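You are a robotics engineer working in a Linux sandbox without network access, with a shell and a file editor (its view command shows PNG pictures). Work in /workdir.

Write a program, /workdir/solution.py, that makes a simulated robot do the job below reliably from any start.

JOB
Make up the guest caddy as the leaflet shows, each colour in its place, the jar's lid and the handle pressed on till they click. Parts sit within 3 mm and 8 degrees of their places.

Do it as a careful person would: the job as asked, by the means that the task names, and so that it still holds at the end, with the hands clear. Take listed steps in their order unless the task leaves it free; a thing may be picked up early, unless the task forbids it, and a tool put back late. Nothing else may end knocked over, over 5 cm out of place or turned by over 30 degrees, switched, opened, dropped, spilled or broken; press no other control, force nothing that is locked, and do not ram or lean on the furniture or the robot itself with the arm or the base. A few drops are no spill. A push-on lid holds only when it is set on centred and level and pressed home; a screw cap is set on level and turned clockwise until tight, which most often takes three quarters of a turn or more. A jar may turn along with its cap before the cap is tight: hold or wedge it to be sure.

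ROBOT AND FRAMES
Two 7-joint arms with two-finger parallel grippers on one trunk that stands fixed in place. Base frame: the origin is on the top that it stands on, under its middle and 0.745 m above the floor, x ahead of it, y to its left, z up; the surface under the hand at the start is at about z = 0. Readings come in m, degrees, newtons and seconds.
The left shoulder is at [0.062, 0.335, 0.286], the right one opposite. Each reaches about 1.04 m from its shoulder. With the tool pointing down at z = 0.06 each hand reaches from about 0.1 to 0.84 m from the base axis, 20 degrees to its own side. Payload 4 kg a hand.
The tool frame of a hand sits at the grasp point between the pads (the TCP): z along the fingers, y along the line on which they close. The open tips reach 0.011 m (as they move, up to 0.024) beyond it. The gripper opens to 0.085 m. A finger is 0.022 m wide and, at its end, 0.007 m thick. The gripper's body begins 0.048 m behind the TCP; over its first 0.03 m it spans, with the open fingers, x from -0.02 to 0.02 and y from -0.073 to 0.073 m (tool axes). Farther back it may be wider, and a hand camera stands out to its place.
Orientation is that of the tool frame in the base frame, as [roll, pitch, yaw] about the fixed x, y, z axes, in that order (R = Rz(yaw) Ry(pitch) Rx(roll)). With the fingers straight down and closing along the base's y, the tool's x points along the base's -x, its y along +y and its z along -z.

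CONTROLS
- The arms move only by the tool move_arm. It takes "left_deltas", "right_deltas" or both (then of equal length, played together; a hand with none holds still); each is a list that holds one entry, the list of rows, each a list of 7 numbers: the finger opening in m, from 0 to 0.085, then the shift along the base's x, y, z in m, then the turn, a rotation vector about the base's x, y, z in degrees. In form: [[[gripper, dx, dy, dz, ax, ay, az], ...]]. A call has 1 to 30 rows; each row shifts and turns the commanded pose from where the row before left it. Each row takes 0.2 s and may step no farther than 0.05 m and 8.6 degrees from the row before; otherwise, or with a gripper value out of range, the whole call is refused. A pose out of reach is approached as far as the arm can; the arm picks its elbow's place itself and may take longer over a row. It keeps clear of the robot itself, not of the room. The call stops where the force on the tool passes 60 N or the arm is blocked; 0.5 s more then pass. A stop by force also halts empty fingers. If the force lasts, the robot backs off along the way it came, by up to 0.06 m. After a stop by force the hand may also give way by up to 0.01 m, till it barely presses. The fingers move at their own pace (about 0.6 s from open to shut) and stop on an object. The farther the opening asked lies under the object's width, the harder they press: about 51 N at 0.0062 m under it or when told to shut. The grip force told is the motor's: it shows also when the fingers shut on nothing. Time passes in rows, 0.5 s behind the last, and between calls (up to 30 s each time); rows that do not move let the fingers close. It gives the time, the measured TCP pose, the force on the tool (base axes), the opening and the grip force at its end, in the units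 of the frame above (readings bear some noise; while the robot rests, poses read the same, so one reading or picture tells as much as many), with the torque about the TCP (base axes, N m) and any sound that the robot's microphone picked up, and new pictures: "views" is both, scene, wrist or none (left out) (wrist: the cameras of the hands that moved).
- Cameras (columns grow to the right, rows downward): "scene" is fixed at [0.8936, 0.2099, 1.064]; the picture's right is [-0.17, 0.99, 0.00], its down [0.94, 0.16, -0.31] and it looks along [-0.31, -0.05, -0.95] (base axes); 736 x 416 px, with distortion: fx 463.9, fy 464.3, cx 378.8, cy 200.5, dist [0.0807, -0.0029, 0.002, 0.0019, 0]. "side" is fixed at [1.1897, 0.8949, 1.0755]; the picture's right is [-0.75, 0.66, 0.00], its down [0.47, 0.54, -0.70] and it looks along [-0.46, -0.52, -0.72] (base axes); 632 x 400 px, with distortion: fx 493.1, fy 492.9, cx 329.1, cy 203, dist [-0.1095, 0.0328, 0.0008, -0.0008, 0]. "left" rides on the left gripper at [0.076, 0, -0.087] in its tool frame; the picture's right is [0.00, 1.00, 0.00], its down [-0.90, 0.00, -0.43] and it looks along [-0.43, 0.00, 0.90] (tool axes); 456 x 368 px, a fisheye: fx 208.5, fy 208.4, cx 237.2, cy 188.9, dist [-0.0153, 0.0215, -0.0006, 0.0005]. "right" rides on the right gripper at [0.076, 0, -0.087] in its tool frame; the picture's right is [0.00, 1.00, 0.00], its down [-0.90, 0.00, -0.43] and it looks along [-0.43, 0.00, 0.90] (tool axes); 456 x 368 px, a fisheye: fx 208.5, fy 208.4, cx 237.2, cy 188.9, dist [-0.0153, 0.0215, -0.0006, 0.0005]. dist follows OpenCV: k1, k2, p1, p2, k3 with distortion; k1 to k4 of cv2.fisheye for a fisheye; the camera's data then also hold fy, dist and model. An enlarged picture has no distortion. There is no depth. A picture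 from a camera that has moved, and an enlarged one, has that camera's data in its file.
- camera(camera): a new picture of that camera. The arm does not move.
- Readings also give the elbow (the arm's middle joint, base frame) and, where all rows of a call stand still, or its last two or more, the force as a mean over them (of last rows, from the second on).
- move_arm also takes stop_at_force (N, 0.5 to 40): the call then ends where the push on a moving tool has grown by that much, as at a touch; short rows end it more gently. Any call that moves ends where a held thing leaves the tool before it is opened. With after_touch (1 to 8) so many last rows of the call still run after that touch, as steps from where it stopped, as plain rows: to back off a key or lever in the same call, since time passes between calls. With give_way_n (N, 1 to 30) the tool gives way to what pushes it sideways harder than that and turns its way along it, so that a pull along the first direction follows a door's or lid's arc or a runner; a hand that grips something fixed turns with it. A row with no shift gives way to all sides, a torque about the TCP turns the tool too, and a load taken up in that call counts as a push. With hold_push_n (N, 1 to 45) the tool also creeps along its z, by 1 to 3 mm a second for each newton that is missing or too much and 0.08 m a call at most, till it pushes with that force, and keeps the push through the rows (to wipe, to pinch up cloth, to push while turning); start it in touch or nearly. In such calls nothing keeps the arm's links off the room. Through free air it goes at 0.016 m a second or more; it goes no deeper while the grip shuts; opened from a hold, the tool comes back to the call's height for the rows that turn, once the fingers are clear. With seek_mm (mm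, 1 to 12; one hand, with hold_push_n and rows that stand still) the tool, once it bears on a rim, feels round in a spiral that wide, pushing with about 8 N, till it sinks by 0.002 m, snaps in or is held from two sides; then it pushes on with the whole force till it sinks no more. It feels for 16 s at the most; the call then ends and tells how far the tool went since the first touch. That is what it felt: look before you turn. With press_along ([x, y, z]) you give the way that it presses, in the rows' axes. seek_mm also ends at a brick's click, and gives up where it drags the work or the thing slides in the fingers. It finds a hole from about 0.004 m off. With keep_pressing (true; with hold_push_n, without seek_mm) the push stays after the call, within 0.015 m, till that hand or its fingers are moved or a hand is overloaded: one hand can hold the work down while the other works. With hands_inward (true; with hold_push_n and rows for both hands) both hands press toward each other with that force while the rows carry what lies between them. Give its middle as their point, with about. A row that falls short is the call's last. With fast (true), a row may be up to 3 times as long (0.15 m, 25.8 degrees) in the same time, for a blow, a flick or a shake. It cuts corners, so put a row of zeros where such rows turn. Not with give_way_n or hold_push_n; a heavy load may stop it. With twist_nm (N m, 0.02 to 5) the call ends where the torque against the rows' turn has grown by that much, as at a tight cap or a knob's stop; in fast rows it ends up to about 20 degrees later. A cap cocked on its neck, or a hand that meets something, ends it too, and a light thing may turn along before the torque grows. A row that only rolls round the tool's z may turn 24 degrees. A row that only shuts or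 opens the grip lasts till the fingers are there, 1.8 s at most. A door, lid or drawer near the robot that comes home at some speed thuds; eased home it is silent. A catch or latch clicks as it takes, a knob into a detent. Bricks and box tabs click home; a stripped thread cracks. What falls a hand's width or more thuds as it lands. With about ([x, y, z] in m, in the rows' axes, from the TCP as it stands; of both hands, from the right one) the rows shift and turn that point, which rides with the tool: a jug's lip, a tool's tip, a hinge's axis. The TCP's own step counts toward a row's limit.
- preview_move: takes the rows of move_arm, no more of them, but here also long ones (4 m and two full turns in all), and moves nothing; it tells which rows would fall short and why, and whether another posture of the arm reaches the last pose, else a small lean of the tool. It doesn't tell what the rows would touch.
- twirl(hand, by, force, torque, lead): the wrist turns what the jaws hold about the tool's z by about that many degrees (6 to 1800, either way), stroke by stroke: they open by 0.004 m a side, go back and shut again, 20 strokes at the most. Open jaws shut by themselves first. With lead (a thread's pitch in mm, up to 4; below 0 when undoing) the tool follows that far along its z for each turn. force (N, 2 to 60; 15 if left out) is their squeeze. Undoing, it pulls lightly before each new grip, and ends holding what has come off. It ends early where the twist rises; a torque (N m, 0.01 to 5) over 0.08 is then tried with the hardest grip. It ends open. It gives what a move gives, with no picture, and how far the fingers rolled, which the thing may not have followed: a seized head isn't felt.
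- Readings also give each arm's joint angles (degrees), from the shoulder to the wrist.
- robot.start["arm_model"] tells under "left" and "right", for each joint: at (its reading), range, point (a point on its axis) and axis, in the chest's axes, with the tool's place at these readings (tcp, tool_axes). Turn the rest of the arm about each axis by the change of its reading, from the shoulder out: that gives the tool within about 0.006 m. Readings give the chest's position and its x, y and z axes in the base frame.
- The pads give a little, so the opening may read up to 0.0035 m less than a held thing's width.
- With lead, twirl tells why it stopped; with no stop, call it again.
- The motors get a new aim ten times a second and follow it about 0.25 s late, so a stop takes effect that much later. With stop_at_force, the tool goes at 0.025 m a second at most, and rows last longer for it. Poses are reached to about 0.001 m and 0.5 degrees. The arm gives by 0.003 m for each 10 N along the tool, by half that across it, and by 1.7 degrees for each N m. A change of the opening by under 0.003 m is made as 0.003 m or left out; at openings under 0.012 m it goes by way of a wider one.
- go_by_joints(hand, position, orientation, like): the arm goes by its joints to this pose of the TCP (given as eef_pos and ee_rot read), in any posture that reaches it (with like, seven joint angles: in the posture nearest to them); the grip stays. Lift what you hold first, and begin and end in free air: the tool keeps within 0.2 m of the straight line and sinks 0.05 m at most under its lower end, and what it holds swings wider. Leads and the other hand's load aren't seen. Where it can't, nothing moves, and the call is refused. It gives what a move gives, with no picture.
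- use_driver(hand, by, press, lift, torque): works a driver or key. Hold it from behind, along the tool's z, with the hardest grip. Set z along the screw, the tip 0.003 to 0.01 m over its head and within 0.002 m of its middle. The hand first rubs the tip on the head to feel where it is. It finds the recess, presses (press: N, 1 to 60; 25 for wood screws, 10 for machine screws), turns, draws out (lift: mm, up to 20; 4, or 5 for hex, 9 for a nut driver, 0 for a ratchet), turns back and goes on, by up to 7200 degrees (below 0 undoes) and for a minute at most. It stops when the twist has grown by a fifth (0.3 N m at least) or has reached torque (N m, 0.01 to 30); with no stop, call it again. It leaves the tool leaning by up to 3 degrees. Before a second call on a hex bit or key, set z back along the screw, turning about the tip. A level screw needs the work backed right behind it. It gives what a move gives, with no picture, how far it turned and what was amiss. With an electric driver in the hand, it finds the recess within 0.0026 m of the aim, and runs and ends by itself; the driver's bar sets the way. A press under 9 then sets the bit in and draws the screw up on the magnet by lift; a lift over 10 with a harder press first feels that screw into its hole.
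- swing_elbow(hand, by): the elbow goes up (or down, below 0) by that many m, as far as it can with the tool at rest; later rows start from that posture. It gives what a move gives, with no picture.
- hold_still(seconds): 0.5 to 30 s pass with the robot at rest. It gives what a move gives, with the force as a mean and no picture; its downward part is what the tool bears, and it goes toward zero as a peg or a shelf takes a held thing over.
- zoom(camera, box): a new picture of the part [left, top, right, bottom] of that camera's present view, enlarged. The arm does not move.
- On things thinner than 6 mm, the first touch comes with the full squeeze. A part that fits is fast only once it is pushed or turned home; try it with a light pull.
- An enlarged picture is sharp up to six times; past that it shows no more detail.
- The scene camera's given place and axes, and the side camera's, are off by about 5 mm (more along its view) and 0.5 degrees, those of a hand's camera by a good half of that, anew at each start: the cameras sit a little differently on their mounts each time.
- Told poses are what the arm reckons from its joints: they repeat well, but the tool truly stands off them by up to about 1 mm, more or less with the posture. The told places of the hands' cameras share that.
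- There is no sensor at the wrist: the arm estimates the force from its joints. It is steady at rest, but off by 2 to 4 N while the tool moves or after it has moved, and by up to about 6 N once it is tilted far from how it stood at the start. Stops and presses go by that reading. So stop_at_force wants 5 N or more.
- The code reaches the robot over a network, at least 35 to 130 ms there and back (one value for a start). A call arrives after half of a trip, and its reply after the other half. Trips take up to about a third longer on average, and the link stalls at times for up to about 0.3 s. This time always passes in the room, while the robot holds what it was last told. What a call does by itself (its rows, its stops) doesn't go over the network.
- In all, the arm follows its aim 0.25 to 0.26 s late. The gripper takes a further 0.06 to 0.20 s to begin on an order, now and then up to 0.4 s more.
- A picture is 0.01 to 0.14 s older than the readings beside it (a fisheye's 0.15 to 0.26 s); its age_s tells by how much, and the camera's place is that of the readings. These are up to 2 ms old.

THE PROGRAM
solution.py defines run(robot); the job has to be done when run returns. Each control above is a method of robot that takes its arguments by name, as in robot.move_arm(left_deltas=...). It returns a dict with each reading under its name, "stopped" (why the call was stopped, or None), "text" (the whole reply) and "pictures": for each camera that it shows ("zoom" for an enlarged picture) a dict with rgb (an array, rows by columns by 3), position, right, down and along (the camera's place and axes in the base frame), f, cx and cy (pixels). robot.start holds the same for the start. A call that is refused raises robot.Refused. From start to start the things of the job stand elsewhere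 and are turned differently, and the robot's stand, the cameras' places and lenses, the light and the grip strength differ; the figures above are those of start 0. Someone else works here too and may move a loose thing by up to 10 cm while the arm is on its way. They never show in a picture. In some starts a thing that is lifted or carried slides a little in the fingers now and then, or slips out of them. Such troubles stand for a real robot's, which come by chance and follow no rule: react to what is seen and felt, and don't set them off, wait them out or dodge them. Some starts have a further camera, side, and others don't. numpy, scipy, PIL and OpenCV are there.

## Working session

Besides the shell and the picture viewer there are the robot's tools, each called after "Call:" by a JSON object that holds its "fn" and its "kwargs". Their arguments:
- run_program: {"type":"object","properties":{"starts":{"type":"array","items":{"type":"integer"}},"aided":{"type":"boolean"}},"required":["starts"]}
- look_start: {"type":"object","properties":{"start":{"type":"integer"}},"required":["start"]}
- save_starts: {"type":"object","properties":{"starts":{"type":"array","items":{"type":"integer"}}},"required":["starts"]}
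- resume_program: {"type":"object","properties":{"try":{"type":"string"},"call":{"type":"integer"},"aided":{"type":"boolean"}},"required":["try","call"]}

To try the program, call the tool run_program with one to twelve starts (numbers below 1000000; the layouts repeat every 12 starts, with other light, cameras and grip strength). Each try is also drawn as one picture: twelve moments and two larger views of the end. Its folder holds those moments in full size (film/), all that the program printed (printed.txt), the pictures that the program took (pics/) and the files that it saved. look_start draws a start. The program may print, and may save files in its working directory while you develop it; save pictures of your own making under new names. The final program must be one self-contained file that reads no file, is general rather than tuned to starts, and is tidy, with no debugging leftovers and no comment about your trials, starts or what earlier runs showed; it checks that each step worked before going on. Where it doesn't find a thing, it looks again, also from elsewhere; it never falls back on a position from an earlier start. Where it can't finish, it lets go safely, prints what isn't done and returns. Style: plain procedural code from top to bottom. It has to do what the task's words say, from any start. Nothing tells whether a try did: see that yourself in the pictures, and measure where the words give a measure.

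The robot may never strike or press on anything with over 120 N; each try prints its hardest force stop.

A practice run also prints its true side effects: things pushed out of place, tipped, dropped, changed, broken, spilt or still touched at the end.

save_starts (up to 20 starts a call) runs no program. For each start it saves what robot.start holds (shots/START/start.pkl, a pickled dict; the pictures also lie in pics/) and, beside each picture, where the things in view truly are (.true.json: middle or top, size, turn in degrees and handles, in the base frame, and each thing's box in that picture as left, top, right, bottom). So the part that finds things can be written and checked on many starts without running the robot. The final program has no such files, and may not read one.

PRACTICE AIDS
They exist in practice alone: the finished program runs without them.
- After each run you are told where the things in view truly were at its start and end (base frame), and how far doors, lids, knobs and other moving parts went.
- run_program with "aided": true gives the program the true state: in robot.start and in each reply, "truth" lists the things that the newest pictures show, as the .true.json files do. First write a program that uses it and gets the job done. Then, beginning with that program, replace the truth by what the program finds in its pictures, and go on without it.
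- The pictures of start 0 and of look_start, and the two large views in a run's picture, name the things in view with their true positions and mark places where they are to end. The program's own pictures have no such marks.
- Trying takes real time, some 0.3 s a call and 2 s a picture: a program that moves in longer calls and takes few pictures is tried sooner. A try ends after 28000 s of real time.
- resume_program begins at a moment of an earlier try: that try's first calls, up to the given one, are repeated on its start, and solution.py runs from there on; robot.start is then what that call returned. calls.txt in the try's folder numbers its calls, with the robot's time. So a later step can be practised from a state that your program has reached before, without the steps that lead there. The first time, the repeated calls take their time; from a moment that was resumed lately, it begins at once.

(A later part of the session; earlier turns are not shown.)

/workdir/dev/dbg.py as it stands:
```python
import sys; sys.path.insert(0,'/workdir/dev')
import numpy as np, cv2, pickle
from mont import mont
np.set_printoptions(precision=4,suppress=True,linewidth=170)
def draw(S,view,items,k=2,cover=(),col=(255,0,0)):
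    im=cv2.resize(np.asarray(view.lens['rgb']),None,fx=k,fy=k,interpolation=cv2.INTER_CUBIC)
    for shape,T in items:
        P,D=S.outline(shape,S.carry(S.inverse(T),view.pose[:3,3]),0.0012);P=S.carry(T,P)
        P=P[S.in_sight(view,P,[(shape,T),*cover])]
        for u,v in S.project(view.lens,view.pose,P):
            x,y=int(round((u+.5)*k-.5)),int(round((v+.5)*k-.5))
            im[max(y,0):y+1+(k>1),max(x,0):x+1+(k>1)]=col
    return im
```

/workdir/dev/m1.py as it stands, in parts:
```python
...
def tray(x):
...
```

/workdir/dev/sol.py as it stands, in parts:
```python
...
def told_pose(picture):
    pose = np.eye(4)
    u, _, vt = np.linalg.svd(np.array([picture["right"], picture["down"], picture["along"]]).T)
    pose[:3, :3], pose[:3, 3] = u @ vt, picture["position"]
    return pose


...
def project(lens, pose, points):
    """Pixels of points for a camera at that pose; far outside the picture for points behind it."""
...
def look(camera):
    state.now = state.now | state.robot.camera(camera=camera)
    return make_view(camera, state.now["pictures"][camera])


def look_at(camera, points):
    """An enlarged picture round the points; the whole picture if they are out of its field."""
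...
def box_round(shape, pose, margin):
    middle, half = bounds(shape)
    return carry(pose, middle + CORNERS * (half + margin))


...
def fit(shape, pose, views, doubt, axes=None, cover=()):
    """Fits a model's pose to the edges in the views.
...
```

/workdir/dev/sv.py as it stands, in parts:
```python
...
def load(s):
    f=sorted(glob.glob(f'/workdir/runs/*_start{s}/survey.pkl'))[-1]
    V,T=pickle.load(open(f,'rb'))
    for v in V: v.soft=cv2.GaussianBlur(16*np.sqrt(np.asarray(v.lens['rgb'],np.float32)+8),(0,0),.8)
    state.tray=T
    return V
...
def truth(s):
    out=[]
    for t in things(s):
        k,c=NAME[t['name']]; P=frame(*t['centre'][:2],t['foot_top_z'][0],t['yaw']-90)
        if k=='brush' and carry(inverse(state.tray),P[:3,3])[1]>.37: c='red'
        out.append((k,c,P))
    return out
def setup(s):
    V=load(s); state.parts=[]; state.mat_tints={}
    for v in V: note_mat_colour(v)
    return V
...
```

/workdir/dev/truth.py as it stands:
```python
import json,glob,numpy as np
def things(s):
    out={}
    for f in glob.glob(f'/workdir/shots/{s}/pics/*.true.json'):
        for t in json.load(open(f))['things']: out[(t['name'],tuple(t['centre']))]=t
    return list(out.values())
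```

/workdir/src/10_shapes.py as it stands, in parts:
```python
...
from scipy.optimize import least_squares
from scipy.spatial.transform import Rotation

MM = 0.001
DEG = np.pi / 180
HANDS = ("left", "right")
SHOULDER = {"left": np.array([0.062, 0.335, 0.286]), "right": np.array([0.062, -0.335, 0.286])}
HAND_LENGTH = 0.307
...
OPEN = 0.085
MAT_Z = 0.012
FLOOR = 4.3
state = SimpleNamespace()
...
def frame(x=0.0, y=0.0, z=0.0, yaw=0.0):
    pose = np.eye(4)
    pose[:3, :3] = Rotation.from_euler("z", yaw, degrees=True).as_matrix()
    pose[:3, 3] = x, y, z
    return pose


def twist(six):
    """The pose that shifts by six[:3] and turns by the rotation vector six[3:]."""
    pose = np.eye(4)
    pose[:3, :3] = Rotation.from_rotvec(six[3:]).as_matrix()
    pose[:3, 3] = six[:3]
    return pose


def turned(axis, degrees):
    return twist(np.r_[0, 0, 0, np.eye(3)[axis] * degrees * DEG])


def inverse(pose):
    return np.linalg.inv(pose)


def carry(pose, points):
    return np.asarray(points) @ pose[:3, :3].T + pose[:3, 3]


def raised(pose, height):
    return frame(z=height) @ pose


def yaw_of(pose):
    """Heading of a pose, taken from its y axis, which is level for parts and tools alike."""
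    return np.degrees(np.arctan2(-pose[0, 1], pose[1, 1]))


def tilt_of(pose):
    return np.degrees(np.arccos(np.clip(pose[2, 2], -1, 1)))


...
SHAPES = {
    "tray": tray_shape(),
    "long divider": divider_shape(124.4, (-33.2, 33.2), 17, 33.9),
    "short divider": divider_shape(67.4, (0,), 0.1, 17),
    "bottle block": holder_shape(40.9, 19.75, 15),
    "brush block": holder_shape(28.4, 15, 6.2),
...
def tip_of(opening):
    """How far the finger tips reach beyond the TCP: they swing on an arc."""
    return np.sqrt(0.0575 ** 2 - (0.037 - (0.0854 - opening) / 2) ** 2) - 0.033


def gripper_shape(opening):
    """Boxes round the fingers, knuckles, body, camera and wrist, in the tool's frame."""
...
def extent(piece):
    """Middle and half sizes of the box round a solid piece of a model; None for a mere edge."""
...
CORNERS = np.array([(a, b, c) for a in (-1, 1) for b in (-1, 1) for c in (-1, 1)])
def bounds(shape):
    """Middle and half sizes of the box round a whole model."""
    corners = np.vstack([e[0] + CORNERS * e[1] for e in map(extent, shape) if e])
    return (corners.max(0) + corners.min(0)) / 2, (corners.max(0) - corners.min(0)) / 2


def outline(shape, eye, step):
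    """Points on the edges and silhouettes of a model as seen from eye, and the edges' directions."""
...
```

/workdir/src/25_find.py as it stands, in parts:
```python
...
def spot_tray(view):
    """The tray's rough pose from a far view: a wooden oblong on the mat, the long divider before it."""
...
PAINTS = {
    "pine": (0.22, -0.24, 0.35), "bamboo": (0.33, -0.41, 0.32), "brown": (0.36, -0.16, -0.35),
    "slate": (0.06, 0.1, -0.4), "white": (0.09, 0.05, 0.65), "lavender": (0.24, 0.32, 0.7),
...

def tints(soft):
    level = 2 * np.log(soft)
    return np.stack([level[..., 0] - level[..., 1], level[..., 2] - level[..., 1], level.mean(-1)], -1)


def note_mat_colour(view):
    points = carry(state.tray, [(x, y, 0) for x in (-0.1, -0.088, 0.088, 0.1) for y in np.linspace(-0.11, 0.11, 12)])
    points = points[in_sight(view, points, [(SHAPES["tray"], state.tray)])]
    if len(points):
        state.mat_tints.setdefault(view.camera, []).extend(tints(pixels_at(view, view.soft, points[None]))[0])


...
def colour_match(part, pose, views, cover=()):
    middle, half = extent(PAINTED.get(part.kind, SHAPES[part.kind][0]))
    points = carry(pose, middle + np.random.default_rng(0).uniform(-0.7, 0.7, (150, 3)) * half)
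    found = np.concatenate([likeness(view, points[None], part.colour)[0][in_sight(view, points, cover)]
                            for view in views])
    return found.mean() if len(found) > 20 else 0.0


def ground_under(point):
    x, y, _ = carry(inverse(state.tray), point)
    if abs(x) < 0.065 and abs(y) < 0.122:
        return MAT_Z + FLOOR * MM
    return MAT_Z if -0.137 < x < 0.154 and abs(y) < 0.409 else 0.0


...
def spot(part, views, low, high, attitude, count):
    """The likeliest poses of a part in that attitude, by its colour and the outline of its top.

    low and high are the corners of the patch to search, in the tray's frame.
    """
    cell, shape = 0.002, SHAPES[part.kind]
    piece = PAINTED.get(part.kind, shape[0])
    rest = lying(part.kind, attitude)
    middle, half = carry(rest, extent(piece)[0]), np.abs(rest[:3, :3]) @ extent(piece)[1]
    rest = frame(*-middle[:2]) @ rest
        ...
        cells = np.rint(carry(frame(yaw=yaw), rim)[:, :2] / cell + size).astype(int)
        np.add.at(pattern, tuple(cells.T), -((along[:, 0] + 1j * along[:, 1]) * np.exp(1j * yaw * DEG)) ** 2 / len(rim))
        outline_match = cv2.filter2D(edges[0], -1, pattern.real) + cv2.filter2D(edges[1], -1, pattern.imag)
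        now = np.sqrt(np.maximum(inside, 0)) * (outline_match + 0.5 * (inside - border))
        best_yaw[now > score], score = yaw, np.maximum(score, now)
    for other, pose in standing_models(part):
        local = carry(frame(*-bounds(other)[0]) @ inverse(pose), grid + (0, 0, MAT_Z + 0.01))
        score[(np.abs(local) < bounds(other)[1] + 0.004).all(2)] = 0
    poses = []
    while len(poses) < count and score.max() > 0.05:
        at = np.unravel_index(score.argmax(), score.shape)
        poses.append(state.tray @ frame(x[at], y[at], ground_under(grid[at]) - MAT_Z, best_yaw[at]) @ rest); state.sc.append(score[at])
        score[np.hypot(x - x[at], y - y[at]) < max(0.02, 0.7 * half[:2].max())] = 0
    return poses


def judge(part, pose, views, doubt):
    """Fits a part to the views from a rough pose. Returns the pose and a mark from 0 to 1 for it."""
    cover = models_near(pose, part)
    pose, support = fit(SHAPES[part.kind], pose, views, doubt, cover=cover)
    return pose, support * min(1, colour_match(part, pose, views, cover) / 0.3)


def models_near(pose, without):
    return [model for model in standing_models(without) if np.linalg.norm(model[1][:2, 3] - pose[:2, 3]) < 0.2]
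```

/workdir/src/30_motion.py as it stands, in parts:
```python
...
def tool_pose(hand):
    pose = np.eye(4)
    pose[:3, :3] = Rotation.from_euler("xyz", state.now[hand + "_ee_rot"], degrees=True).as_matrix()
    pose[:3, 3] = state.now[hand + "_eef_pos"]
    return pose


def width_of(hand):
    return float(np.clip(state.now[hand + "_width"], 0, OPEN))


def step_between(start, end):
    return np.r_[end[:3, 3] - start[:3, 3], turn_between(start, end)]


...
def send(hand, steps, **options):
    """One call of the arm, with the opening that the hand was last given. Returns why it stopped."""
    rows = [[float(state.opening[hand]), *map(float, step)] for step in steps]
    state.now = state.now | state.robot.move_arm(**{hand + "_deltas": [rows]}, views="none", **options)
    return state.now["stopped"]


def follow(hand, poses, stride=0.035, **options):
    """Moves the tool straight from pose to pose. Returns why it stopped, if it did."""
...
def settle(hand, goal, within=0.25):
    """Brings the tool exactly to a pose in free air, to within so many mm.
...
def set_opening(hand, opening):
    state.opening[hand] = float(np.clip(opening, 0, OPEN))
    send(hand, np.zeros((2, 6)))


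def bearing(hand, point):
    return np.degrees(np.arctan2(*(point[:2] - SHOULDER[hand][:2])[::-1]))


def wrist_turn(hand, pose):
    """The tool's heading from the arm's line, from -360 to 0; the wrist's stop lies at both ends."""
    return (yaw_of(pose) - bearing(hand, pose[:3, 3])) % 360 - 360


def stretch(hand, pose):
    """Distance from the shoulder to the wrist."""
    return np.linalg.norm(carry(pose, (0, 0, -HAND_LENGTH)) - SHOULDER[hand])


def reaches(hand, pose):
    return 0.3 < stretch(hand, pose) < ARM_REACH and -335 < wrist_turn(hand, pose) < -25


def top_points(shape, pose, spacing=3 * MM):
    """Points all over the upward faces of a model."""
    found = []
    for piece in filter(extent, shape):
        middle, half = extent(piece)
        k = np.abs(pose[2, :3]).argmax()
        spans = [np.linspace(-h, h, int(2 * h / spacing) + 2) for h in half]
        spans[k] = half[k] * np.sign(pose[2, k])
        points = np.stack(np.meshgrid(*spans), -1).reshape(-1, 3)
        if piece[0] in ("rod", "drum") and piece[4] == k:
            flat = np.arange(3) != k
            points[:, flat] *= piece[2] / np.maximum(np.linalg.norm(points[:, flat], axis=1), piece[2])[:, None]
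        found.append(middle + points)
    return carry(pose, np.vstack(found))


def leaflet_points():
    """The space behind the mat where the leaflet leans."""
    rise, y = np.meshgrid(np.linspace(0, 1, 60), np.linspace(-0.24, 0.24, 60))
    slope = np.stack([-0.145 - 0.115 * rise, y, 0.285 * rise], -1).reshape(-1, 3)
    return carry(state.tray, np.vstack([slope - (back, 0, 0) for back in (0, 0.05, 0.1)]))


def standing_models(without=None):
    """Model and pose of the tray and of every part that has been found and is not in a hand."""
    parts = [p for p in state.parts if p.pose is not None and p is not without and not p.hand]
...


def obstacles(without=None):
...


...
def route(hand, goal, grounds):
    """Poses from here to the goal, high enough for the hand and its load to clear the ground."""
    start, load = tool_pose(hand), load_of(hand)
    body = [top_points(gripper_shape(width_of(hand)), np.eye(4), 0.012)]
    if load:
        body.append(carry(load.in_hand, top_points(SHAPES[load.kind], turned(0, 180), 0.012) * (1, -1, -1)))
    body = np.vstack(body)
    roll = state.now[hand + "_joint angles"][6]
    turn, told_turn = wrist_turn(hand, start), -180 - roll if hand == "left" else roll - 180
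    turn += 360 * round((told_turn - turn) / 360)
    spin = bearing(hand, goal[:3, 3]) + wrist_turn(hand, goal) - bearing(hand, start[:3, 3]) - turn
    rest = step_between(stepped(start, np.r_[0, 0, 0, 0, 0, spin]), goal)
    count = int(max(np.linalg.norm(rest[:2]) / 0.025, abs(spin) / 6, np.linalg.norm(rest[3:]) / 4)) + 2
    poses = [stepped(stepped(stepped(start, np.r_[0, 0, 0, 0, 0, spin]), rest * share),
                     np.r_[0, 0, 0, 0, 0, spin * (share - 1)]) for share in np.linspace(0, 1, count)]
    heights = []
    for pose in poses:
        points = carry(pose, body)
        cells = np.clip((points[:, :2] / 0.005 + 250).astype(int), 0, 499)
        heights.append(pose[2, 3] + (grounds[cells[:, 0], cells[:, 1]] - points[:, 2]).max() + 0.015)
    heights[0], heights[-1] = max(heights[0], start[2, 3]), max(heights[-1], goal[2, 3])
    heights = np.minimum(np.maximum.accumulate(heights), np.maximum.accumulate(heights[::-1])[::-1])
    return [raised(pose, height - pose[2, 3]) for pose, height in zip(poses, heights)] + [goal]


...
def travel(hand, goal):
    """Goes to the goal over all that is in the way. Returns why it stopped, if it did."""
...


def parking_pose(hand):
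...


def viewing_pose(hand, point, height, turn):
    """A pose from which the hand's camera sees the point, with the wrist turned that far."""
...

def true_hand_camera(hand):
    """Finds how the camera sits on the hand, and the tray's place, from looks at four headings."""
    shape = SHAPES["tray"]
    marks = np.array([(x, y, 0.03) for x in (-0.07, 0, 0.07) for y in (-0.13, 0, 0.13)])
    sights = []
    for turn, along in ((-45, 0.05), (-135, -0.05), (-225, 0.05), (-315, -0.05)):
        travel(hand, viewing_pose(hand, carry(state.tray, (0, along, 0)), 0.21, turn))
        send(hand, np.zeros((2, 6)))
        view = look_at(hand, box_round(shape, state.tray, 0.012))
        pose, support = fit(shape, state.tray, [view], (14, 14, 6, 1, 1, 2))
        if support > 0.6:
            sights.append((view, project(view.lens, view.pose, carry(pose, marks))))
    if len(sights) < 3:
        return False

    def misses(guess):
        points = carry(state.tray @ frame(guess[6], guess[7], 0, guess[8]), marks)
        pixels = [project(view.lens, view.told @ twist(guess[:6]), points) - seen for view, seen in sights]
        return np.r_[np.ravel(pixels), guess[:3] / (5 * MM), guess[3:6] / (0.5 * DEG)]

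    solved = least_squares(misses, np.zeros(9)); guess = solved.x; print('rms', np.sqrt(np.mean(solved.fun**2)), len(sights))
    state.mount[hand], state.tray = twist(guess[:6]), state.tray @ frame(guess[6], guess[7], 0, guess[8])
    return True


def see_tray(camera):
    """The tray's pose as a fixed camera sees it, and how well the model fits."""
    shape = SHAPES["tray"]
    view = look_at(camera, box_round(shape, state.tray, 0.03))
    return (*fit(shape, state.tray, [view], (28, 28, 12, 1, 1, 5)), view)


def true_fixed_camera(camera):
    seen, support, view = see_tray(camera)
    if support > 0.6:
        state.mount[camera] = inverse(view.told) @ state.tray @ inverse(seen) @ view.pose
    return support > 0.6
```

View /workdir/dev/a.png

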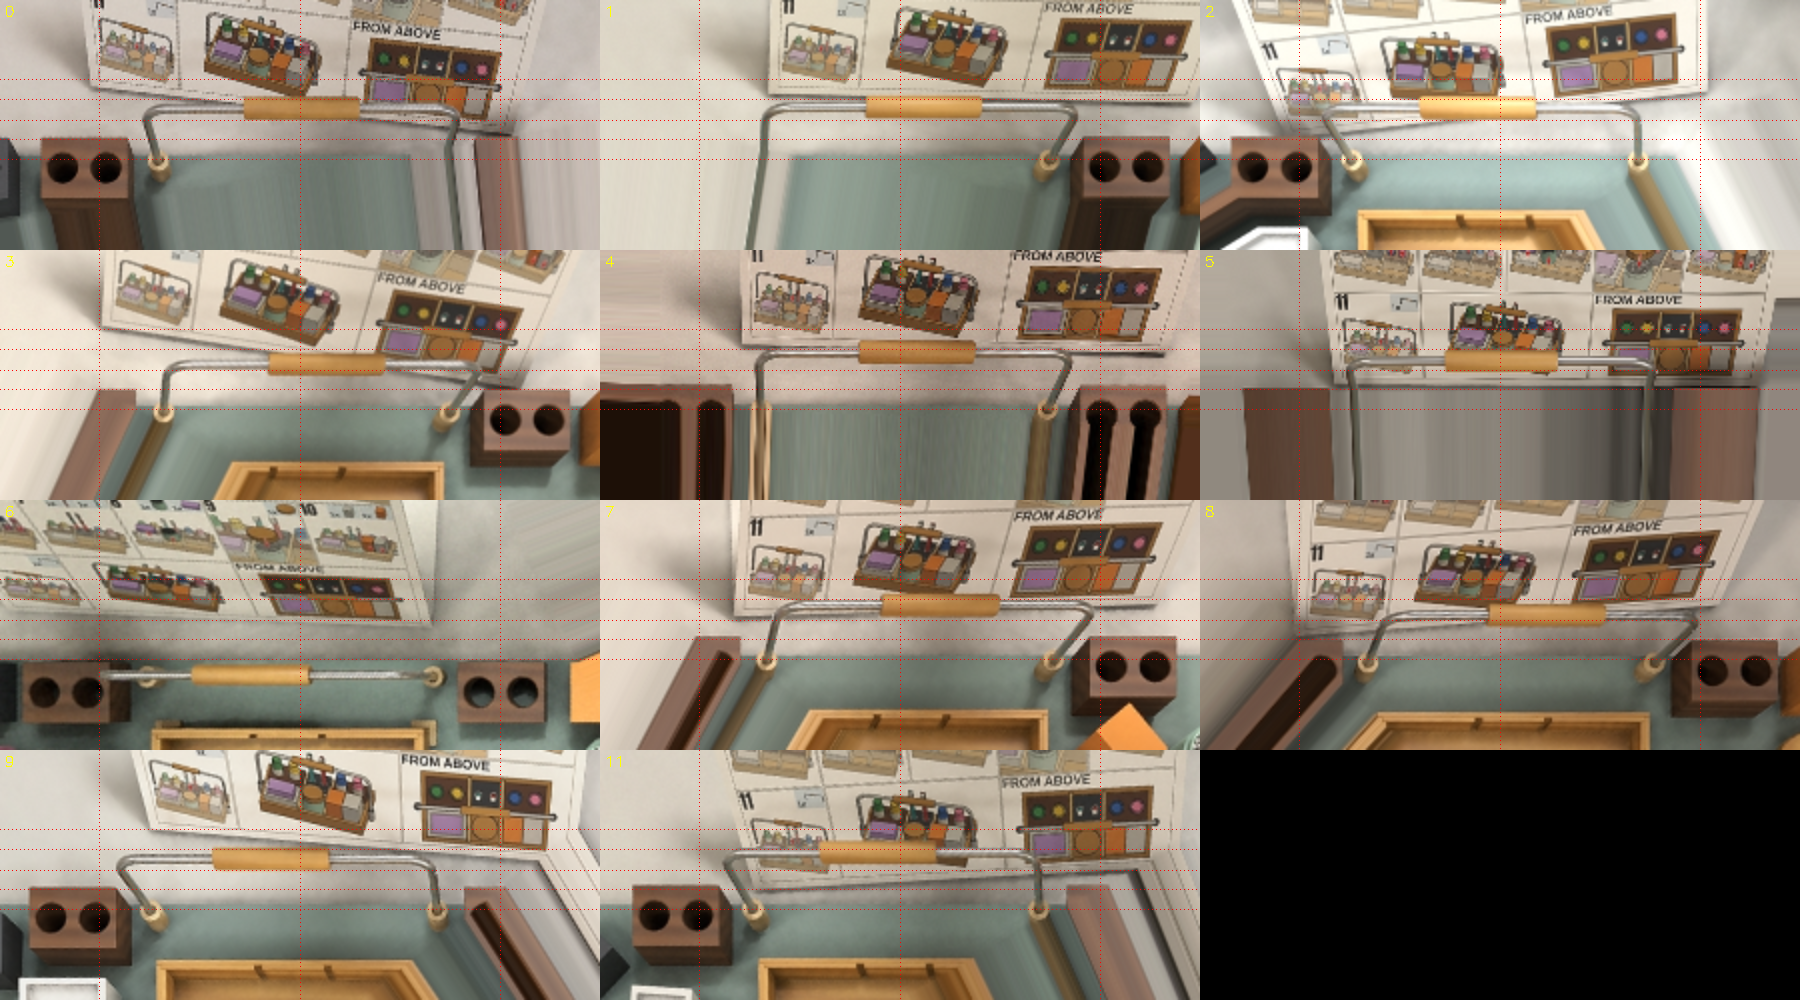

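```bash
cd /workdir
python3 - <<'EOF'
s=open('src/25_find.py').read()
s=s.replace('"brown": (0.36, -0.16, -0.35)','"brown": (0.33, -0.12, -0.25)')
s=s.replace("-0.137 < x < 0.154","-0.143 < x < 0.154")
s=s.replace('''poses.append(state.tray @ frame(x[at], y[at], ground_under(grid[at]) - MAT_Z, best_yaw[at]) @ rest); state.sc.append(score[at])''','''place = frame(x[at], y[at], ground_under(grid[at]) - MAT_Z, best_yaw[at])
        found.append((state.tray @ place @ rest, score[at]))''').replace('''    poses = []
    while len(poses) < count''','''    found = []
    while len(found) < count''').replace("    return poses\n","    return found\n")
s=s.replace('"""The likeliest poses of a part in that attitude, by its colour and the outline of its top.','"""The likeliest poses of a part in that attitude, scored by its colour and the outline of its top.')
i=s.index('def judge(')
s=s[:i]+'''def models_near(pose, without):
    return [model for model in standing_models(without) if np.linalg.norm(model[1][:2, 3] - pose[:2, 3]) < 0.2]


def judge(part, pose, views, doubt):
    """Fits a part to the views from a rough pose. Returns the pose and a mark from 0 to 1 for it."""
    cover = models_near(pose, part)
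    doubt = np.array(doubt, float)
    if part.kind in ROUND and tilt_of(pose) < 20:
        doubt[5] = 0
    pose, support = fit(SHAPES[part.kind], pose, views, doubt, cover=cover)
    return pose, support * min(1, colour_match(part, pose, views, cover) / 0.22)


def search(part, views, low, high):
    """Looks for a part in a patch, first upright, then tipped over. Returns its pose or None."""
    best = (0.0, None)
    for attitude in ATTITUDES.get(part.kind, ATTITUDES["box"]):
        for rough, score in spot(part, views, low, high, attitude, 3):
            for yaw in range(0, 360, 45) if part.kind == "brush" and tilt_of(rough) < 20 else [0]:
                pose, mark = judge(part, rough @ frame(yaw=yaw), views, (6, 6, 3, 0, 0, 25 if part.kind == "brush" else 6))
                if mark > 0.6 and mark + score / 2 > best[0]:
                    best = (mark + score / 2, pose)
        if best[0] > (1.15 if part.kind != "brush" else 0.8):
            break
    return best[1] if best[0] > 0.8 else None


def far_views(low, high):
    """Enlarged pictures of a patch from the scene camera."""
    edges = np.linspace(low[1], high[1], int((high[1] - low[1]) / 0.4) + 2)
    return [look_at("scene", carry(state.tray, [(x, y, z) for x in (low[0], high[0]) for y in (a - 0.03, b + 0.03)
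                                                for z in (0, 0.12)])) for a, b in zip(edges, edges[1:])]
'''
s=s.replace('''def tints(soft):''','''ROUND = ("bottle", "jar", "lid")

# The ways in which a part can rest; the first is upright.
ATTITUDES = {"box": [np.eye(4), turned(0, 90), turned(1, 90)], "bottle": [np.eye(4), turned(0, 90)],
             "brush": [np.eye(4), turned(0, 90)], "jar": [np.eye(4)], "lid": [np.eye(4)], "soap": [np.eye(4)],
             "handle": [np.eye(4)], "long divider": [np.eye(4)], "short divider": [np.eye(4)]}
TABLE = (-0.26, -0.5), (0.19, 0.5)


def tints(soft):''').replace('2)}\n\n\nROUND','2)}\n\nROUND')
open('src/25_find.py','w').write(s)

s=open('src/30_motion.py').read()
s=s.replace('''np.linspace(-0.24, 0.24, 60))
    slope = np.stack([-0.145 - 0.115 * rise, y, 0.285 * rise], -1)''','''np.linspace(-0.3, 0.3, 75))
    slope = np.stack([-0.157 - 0.11 * rise, y, 0.3 * rise - MAT_Z], -1)''')
s=s.replace('''return (yaw_of(pose) - bearing(hand, pose[:3, 3])) % 360 - 360''','''return (yaw_of(pose) - bearing(hand, wrist_of(pose))) % 360 - 360''')
s=s.replace('''def stretch(hand, pose):
    """Distance from the shoulder to the wrist."""
    return np.linalg.norm(carry(pose, (0, 0, -HAND_LENGTH)) - SHOULDER[hand])
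''','''def stretch(hand, pose):
    return np.linalg.norm(wrist_of(pose) - SHOULDER[hand])
''')
s=s.replace('''def bearing(hand, point):''','''def wrist_of(pose):
    return carry(pose, (0, 0, -HAND_LENGTH))


def bearing(hand, point):''')
s=s.replace("spin = bearing(hand, goal[:3, 3]) + wrist_turn(hand, goal) - bearing(hand, start[:3, 3]) - turn","spin = bearing(hand, wrist_of(goal)) + wrist_turn(hand, goal) - bearing(hand, wrist_of(start)) - turn")
s=s.replace('''    body = [top_points(gripper_shape(width_of(hand)), np.eye(4), 0.012)]
    if load:
        body.append(carry(load.in_hand, top_points(SHAPES[load.kind], turned(0, 180), 0.012) * (1, -1, -1)))
    body = np.vstack(body)
''','''    body = frame_points(gripper_shape(state.opening[hand]))
    if load:
        body = np.vstack([body, carry(load.in_hand, frame_points(SHAPES[load.kind]))])
''')
s=s.replace('''def leaflet_points():''','''def frame_points(shape):
    """Points along the edges of the boxes round a model's pieces."""
    boxes = [("box", *extent(piece)) for piece in shape if extent(piece)]
    return outline(boxes, None, 0.012)[0]


def leaflet_points():''')
i=s.index('def true_hand_camera'); j=s.index('def see_tray')
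s=s[:i]+'''def true_hand_camera(hand):
    """Finds how the camera sits on the hand, and the tray's place, from looks at four headings."""
    shape = SHAPES["tray"]
    marks = np.array([(x, y, 0.03) for x in (-0.07, 0, 0.07) for y in (-0.13, 0, 0.13)])
    views = []
    for turn, along in ((-45, 0.05), (-135, -0.05), (-225, 0.05), (-315, -0.05)):
        travel(hand, viewing_pose(hand, carry(state.tray, (0, along, 0)), 0.21, turn))
        send(hand, np.zeros((2, 6)))
        views.append(look_at(hand, box_round(shape, state.tray, 0.012)))
    for doubt in ((14, 14, 6, 1, 1, 2), (4, 4, 3, 0.6, 0.6, 0.8), (2, 2, 2, 0.5, 0.5, 0.5)):
        fits = [(view, *fit(shape, state.tray, [view], doubt)) for view in views]
        sights = [(view, project(view.lens, view.pose, carry(pose, marks))) for view, pose, support in fits if support > 0.6]
        if len(sights) < 3:
            return False

        def misses(guess):
            points = carry(state.tray @ frame(guess[6], guess[7], 0, guess[8]), marks)
            pixels = [project(view.lens, view.told @ twist(guess[:6]), points) - seen for view, seen in sights]
            return np.r_[np.ravel(pixels), guess[:3] / (5 * MM), guess[3:6] / (0.5 * DEG)]

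        guess = least_squares(misses, np.zeros(9), loss="soft_l1", f_scale=0.5).x
        state.mount[hand], state.tray = twist(guess[:6]), state.tray @ frame(guess[6], guess[7], 0, guess[8])
        for view in views:
            view.pose = view.told @ state.mount[hand]
    for view in views:
        note_mat_colour(view)
    return True


'''+s[j:]
s=s.replace('''        state.mount[camera] = inverse(view.told) @ state.tray @ inverse(seen) @ view.pose
''','''        view.pose = state.tray @ inverse(seen) @ view.pose
        state.mount[camera] = inverse(view.told) @ view.pose
        note_mat_colour(view)
''')
open('src/30_motion.py','w').write(s)
EOF
cat > src/40_plan.py <<'EOF'


# ---------------------------------------------------------------- choosing a grasp

# Ways to take a part, the better first: the heading of the jaws in the part's frame (0 closes
# along its y), the width between them, and where the finger tips' middle lies: y and z (mm).
GRIPS = {
    "long divider": [(90, 6, 0, 13)],
    "short divider": [(90, 6, -19, 13), (90, 6, 19, 13)],
    "bottle block": [(90, 58, 0, 35.2), (0, 82, 0, 35.2)],
    "brush block": [(90, 58, 0, 35.2), (0, 57, 0, 35.2)],
    "dish": [(0, 82, 0, 35.2), (90, 58, 0, 35.2)],
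    "bottle": [(90, 27, 0, 47), (90, 22, 0, 68)],
    "brush": [(0, 9.2, 0, 106)],
    "jar": [(90, 55, 0, 36), (90, 55, 0, 45)],
    "lid": [(90, 55, 0, 2.5)],
    "soap": [(90, 40, 0, 9.5), (0, 62, 0, 9.5)],
    "carton": [(90, 55, 0, 50), (90, 55, 0, 57), (0, 40, 0, 55)],
    "handle": [(90, 18, 0, 115)],
}


def symmetries(kind):
    return [frame(yaw=yaw) for yaw in range(0, 360, 15 if kind in ROUND else 360 if kind == "brush" else 180)]


def grasps(part, lean):
    """The tool's poses in the part's frame, leaning about the jaws' line, with width and rank."""
    spins = symmetries(part.kind) if part.kind in ROUND else [np.eye(4), frame(yaw=180)]
    for rank, (heading, width, y, z) in enumerate(GRIPS[part.kind]):
        for spin in spins:
            tips = frame(0, y * MM, z * MM, heading) @ spin @ turned(1, 180 + lean)
            yield tips @ frame(z=-tip_of(width * MM)), width * MM, rank


def clearance(tool, width, opening, points):
    """The least gap between the points and the room that the hand sweeps on its way to that pose.

    A gap under the hand counts fourfold, as the way down is watched by force.
    """
    local = carry(inverse(tool), points[np.linalg.norm(points[:, :2] - tool[:2, 3], axis=1) < 0.13 + 0.3 * np.hypot(*tool[:2, 2])])
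    local[:, 2] -= tip_of(width) - tip_of(opening)
    least = 0.01
    for _, middle, half in gripper_shape(opening):
        gap = np.abs(local - middle) - half
        gap[:, 2] = 4 * (local[:, 2] - middle[2] - half[2])
        corners = carry(tool, middle + CORNERS * half)
        least = min(least, gap.max(1).min(initial=1), 4 * (corners[:, 2].min() - ground_under(corners[0])))
    return least


def ease(hand, tool, width, opening, points, rise):
    """How well the hand can work at a pose: above 0 if it can, and higher with room and reach to spare."""
    if tool[2, 2] > -0.6 or abs(tool[2, 1]) > 0.3 or not (reaches(hand, tool) and reaches(hand, raised(tool, rise))):
        return -1.0
    gap = clearance(tool, width, opening, points) / MM
    if gap < 0.3:
        return gap - 1.3
    strain = max(0, stretch(hand, tool) - 0.6) * 10 + max(0, abs(wrist_turn(hand, tool) + 180) - 110) / 60
    return 3 + min(gap, 5) - strain - abs(wrist_turn(hand, tool) + 180) / 1000


def release_opening(width):
    return float(np.clip(width + 5 * MM, 0.013, OPEN))


def best_plan(part, pose, goals, leans, hands=HANDS):
    """The best way to take a part at pose and to put it at one of the goals, or None."""
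    points, best, known = obstacles(part), None, {}

    def remembered(hand, tool, width, opening):
        key = (hand, opening, *np.rint(tool[:3].ravel() * 5000).astype(int))
        if key not in known:
            known[key] = ease(hand, tool, width, opening, points, 0.06)
        return known[key]

    for hand in hands:
        for grasp, width, rank in [way for lean in leans for way in grasps(part, lean)]:
            taking, opening = max((remembered(hand, pose @ grasp, width, min(OPEN, width + play)) + 150 * play,
                                   min(OPEN, width + play)) for play in (6 * MM, 13 * MM))
            if remembered(hand, pose @ grasp, width, opening) < 0:
                continue
            for goal in goals:
                putting = remembered(hand, goal @ grasp, width, release_opening(width))
                merit = min(taking, putting + 2) + 0.3 * (taking + putting) - rank + (hand == state.working) / 2
                if putting > 0 and (not best or merit > best.merit):
                    best = SimpleNamespace(merit=merit, hand=hand, grasp=grasp, width=width, opening=opening, goal=goal)
    return best


def goal_of(part):
    """Where a part is to be, given where the thing that takes it is."""
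    return (part.host.pose if part.host else state.tray) @ part.place


def direct_plan(part, pose):
    return best_plan(part, pose, [goal_of(part) @ turn for turn in symmetries(part.kind)], [0])


def free_spots(part):
    """Places on the mat with room round them, the best first."""
    x, y = np.meshgrid(np.arange(-0.1, 0.11, 0.02), np.arange(-0.36, 0.37, 0.02))
    spots = carry(state.tray, np.stack([x, y, 0 * x], -1).reshape(-1, 3))
    room = cKDTree(obstacles(part)[:, :2]).query(spots[:, :2])[0] - np.hypot(*bounds(SHAPES[part.kind])[1][:2])
    merit = np.minimum(room, 0.04) - 0.03 * np.linalg.norm(spots - state.tray[:3, 3], axis=1)
    outside = (np.abs(x.ravel()) > 0.08) | (np.abs(y.ravel()) > 0.14)
    return [spots[k] for k in np.argsort(-merit) if room[k] > 0.008 and outside[k]]


def ferry_plan(part):
    """A way to stand the part upright on a free spot from which a hand can take it to its place."""
    upright = tilt_of(part.pose) < 20
    for leans in ([0], [-15, 15], [-30, 30]) if upright else ([-45, 45],):
        takers = [hand for hand in HANDS if any(reaches(hand, part.pose @ way[0]) for lean in leans
                                                for way in grasps(part, lean))]
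        tried = []
        for spot_ in free_spots(part) if takers else []:
            if len(tried) > 25 or any(np.linalg.norm(spot_ - other) < 0.035 for other in tried):
                continue
            tried.append(spot_)
            for yaw in (0,) if part.kind in ROUND else (0, 90, 45, 135):
                rest = frame(*spot_, yaw_of(state.tray) + yaw)
                plan = best_plan(part, part.pose, [rest @ turn for turn in symmetries(part.kind)], leans, takers)
                onward = plan and plan.merit > 6 and direct_plan(part, rest)
                if onward:
                    return plan
    return None
EOF
sed -i 's/^from scipy.spatial.transform import Rotation/from scipy.spatial import cKDTree\nfrom scipy.spatial.transform import Rotation/' src/10_shapes.py
cat > src/50_job.py <<'EOF'


# ---------------------------------------------------------------- taking and putting

# How far the jaws are told to close under a part's width (mm); cartons and soap bear less.
SQUEEZE = {"carton": 2, "soap": 2, "bottle": 3.5}
# How far above its place a part's underside is when it is just clear of what takes it (mm).
ENTRY = {"long divider": 26, "short divider": 34, "bottle block": 34, "brush block": 34, "dish": 34, "bottle": 44,
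         "brush": 44, "jar": 44, "lid": 8, "soap": 8, "carton": 70, "handle": 28}


def top_of(part):
    return top_points(SHAPES[part.kind], part.pose, 0.02)[:, 2].max()


def lower(hand, depth, force=7.0):
    """Goes straight down, slowly at both ends, till that deep or till it meets that force."""
    count = max(1, min(round(depth / (2.2 * MM)), 26))
    steps = np.zeros((count, 6))
    steps[:, 2] = -min(depth / count, 2.2 * MM)
    steps[8:-4, 2] += -(depth + steps[:, 2].sum()) / max(1, count - 12)
    return send(hand, steps, stop_at_force=force)


def rise(hand, height):
    count = int(height / 0.008) + 1
    return send(hand, np.tile([0, 0, height / count, 0, 0, 0], (count, 1)))


def use(hand):
    """Makes this the working hand and gets the other one out of its way."""
    if state.working not in (None, hand):
        travel(state.working, parking_pose(state.working))
    state.working = hand


def patch_round(pose, radius):
    middle = carry(inverse(state.tray), pose[:3, 3])[:2]
    return middle - radius, middle + radius


def look_closely(hand, part, doubt):
    """Measures a standing part with the hand's camera. Returns whether it is about where it was thought."""
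    view = look_at(hand, box_round(SHAPES[part.kind], part.pose, 0.012))
    pose, mark = judge(part, part.pose, [view], doubt)
    if mark > 0.6:
        part.pose = pose
    return mark > 0.6


def find_again(part):
    """Looks for a part that is not where it was: nearby first, then all over, from one camera after another."""
    hand = state.working
    if part.pose is not None and hand:
        patch = patch_round(part.pose, 0.13)
        travel(hand, viewing_pose(hand, part.pose[:3, 3], 0.22, wrist_turn(hand, tool_pose(hand))))
        send(hand, np.zeros((2, 6)))
        part.pose = search(part, [look(hand)], *patch)
    if part.pose is None:
        use(None)
        part.pose = search(part, far_views(*TABLE), *TABLE)
    return part.pose is not None


def holds(hand, part):
    return abs(width_of(hand) - part.width + 1.5 * MM) < 3 * MM and state.now[hand + "_finger_force"] > 3


def take(part, plan):
    """Measures the part from close by, grips it and lifts it. Returns whether the hand has it."""
    hand = plan.hand
    use(hand)
    planned = part.pose @ plan.grasp
    over = top_of(part) - carry(planned, (0, 0, tip_of(plan.width)))[2]
    state.opening[hand] = plan.opening
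    travel(hand, raised(planned, over + 0.035))
    send(hand, np.zeros((2, 6)))
    if not look_closely(hand, part, (6, 6, 3, 1.5, 1.5, 25 if part.kind == "brush" else 4)):
        find_again(part)
        return False
    grasp = part.pose @ plan.grasp
    if np.abs(step_between(planned, grasp) / (4 * MM, 4 * MM, 4 * MM, 4, 4, 4)).max() > 1:
        return False
    follow(hand, [raised(grasp, over + 0.008)])
    settle(hand, raised(grasp, over + 0.008), 0.4)
    if lower(hand, tool_pose(hand)[2, 3] - grasp[2, 3]):
        rise(hand, over + 0.02)
        return False
    set_opening(hand, plan.width - SQUEEZE.get(part.kind, 7) * MM)
    part.width, part.in_hand = plan.width, inverse(tool_pose(hand)) @ part.pose
    part.in_hand[1, 3] = inverse(plan.grasp)[1, 3]
    if not holds(hand, part):
        set_opening(hand, plan.opening)
        rise(hand, over + 0.02)
        return False
    part.hand = hand
    rise(hand, 0.04)
    return still_held(part)


def still_held(part):
    """Whether the hand still has the part; if not, it is taken to lie under the hand."""
    hand = part.hand
    if not holds(hand, part):
        part.pose, part.hand = tool_pose(hand) @ part.in_hand, None
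        find_again(part)
    return part.hand is not None


def measure_in_hand(part):
    """Measures how the part sits between the pads. Returns whether it was seen there."""
    hand, shape = part.hand, SHAPES[part.kind]
    tool = tool_pose(hand)
    view = look_at(hand, box_round(shape, tool @ part.in_hand, 0.012))
    for doubt in ((3, 0.6, 3, 0.8, 3, 0.8), (12, 1, 20, 2, 25, 2)):
        pose, support = fit(shape, tool @ part.in_hand, [view], doubt, tool, models_near(tool, part))
        if support > 0.65:
            part.in_hand = inverse(tool) @ pose
            return True
    return False


def measure_host(part):
    """Measures the tray, or the part that takes this one, with the camera of the hand that brings it."""
    hand, host = part.hand, part.host
    shape, pose = (SHAPES[host.kind], host.pose) if host else (SHAPES["tray"], state.tray)
    cover = [model for model in standing_models(host) if model[0] is not shape or host]
    cover.append((SHAPES[part.kind], tool_pose(hand) @ part.in_hand))
    view = look_at(hand, box_round(shape, pose, 0.004))
    pose, support = fit(shape, pose, [view], (2.5, 2.5, 1.5, 0.3, 0.3, 1.5 if host else 0.7), cover=cover)
    if support > 0.6 and host:
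        host.pose = pose
    elif support > 0.6:
        state.tray = pose


def let_go(part):
    hand = part.hand
    part.pose, part.hand = tool_pose(hand) @ part.in_hand, None
    set_opening(hand, release_opening(part.width))
    rise(hand, top_of(part) - carry(tool_pose(hand), (0, 0, tip_of(part.width)))[2] + 0.03)
    send(hand, np.zeros((2, 6)))
    return look_closely(hand, part, (3, 3, 4, 2, 2, 3))


def set_down(part, goal):
    """Stands the held part on a free spot."""
    hand = part.hand
    travel(hand, raised(goal @ inverse(part.in_hand), 0.03))
    if not still_held(part):
        return
    measure_in_hand(part)
    tool = goal @ inverse(part.in_hand)
    follow(hand, [raised(tool, 0.015)])
    settle(hand, raised(tool, 0.015), 0.8)
    lower(hand, 0.0165, 5)
    let_go(part) or find_again(part)


def put_in(part, goal):
    """Brings the held part over its place, lines it up by sight and lowers it in."""
    hand, entry = part.hand, ENTRY[part.kind] * MM
    turn = inverse(goal_of(part)) @ goal
    travel(hand, raised(goal @ inverse(part.in_hand), entry + 0.012))
    for attempt in range(4):
        send(hand, np.zeros((2, 6)))
        if not still_held(part):
            return
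        measure_in_hand(part)
        measure_host(part)
        tool = goal_of(part) @ turn @ inverse(part.in_hand)
        settle(hand, raised(tool, entry + 0.008))
        stop = lower(hand, tool_pose(hand)[2, 3] - tool[2, 3] + 1.0 * MM)
        short = tool_pose(hand)[2, 3] - tool[2, 3]
        note('put', part.name, 'stop', stop, 'short', short / MM, 'off', step_between(tool, tool_pose(hand)) / (MM, MM, MM, 1, 1, 1), state.now[hand + '_force'])
        if short < 3 * MM:
            break
        rise(hand, entry + 0.012 - short)
    else:
        raise Stuck("does not go in")
    let_go(part) or find_again(part)


def in_place(part):
    if part.pose is None:
        return False
    middle = frame(*bounds(SHAPES[part.kind])[0])
    misses = [step_between(goal_of(part) @ turn @ middle, part.pose @ middle) for turn in symmetries(part.kind)]
    return any(np.abs(miss[:3]).max() < 2.6 * MM and np.linalg.norm(miss[3:]) < (9 if part.kind in ROUND else 6)
               for miss in misses)


class Stuck(Exception):
    """The job cannot go on."""


def do_step(part):
    for _ in range(12):
        if in_place(part):
            return
        if part.pose is None and not find_again(part):
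            raise Stuck("not found")
        direct = direct_plan(part, part.pose)
        plan = direct or ferry_plan(part)
        if not plan:
            raise Stuck("no way to take it")
        note('plan', part.name, bool(direct), plan.hand, plan.width, plan.opening, plan.merit)
        if take(part, plan):
            (put_in if direct else set_down)(part, plan.goal)
    if not in_place(part):
        raise Stuck("not in its place")


# ---------------------------------------------------------------- the job

def list_parts():
    """The parts in the leaflet's order, each with its place in the tray or in the part that takes it."""
    parts = {}
    for name, kind, colour, host, x, y, z, yaw in (
            ("long divider", "long divider", "pine", None, 0, 0, FLOOR, 0),
            ("left short divider", "short divider", "pine", None, 0, -33.2, FLOOR, 90),
            ("right short divider", "short divider", "pine", None, 0, 33.2, FLOOR, 90),
            ("left bottle block", "bottle block", "brown", None, -33.75, -79, FLOOR, 0),
            ("right bottle block", "bottle block", "brown", None, -33.75, 79, FLOOR, 0),
            ("toothbrush block", "brush block", "slate", None, -33.75, 0, FLOOR, 0),
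            ("soap dish", "dish", "white", None, 33.75, -79, FLOOR, 0),
            ("green bottle", "bottle", "green", "left bottle block", 0, -19.75, 0, 0),
            ("yellow bottle", "bottle", "yellow", "left bottle block", 0, 19.75, 0, 0),
            ("blue bottle", "bottle", "blue", "right bottle block", 0, -19.75, 0, 0),
            ("pink bottle", "bottle", "pink", "right bottle block", 0, 19.75, 0, 0),
            ("teal toothbrush", "brush", "teal", "toothbrush block", 0, -15, 0, 0),
            ("red toothbrush", "brush", "red", "toothbrush block", 0, 15, 0, 0),
            ("jar", "jar", "speckled", None, 33.75, 0, FLOOR, 0),
            ("soap", "soap", "lavender", "soap dish", 0, 0, 36, 0),
            ("jar's lid", "lid", "bamboo", "jar", 0, 0, 50.5, 0),
            ("orange carton", "carton", "orange", None, 33.75, 58, FLOOR, 0),
            ("white carton", "carton", "white", None, 33.75, 100, FLOOR, 0),
            ("handle", "handle", "bamboo", None, 0, 0, 8, 0)):
        parts[name] = SimpleNamespace(name=name, kind=kind, colour=colour, host=parts.get(host), pose=None, hand=None,
                                      place=frame(x * MM, y * MM, z * MM, yaw))
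    return list(parts.values())


def begin(robot):
    state.robot, state.now, state.working = robot, dict(robot.start), None
    state.opening = {hand: OPEN for hand in HANDS}
    state.mount = {camera: np.eye(4) for camera in robot.start["pictures"]}
    state.seat = {hand: inverse(tool_pose(hand)) @ told_pose(robot.start["pictures"][hand]) for hand in HANDS}
    state.mat_tints, state.stands, state.least_height = {}, [], 0.16
    state.parts = list_parts()


def survey():
    """Parks the hands, finds the tray, trues the cameras on it and finds the parts."""
    for hand in HANDS:
        start, park = tool_pose(hand), parking_pose(hand)
        park[:3, :3] = start[:3, :3]
        follow(hand, [raised(start, max(0, park[2, 3] - start[2, 3])), park])
    state.tray = spot_tray(look("scene"))[0]
    seen = see_tray("scene")[0]
    state.tray = frame(*seen[:2, 3], MAT_Z, yaw_of(seen))
    for hand in HANDS[::-1]:
        use(hand)
        if not true_hand_camera(hand):
            raise Stuck("the tray was not found")
    use(None)
    true_fixed_camera("scene")
    views = far_views(*TABLE)
    for part in state.parts[-1:] + state.parts[:-1]:
        part.pose = search(part, views, *TABLE)
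        note('found', part.name, part.pose is not None and (inverse(state.tray) @ part.pose)[:3, 3] / MM)
    for kind in ("short divider", "bottle block"):
        first, second = [part for part in state.parts if part.kind == kind]
        if second.pose is not None and (inverse(state.tray) @ (first.pose - second.pose))[1, 3] > 0:
            first.pose, second.pose = second.pose, first.pose
    state.least_height = MAT_Z + 0.035


def run(robot):
    begin(robot)
    try:
        survey()
        for part in state.parts:
            do_step(part)
    except Stuck as trouble:
        print("Not done:", trouble)
    use(None)
EOF
```

```text
(no output)
```

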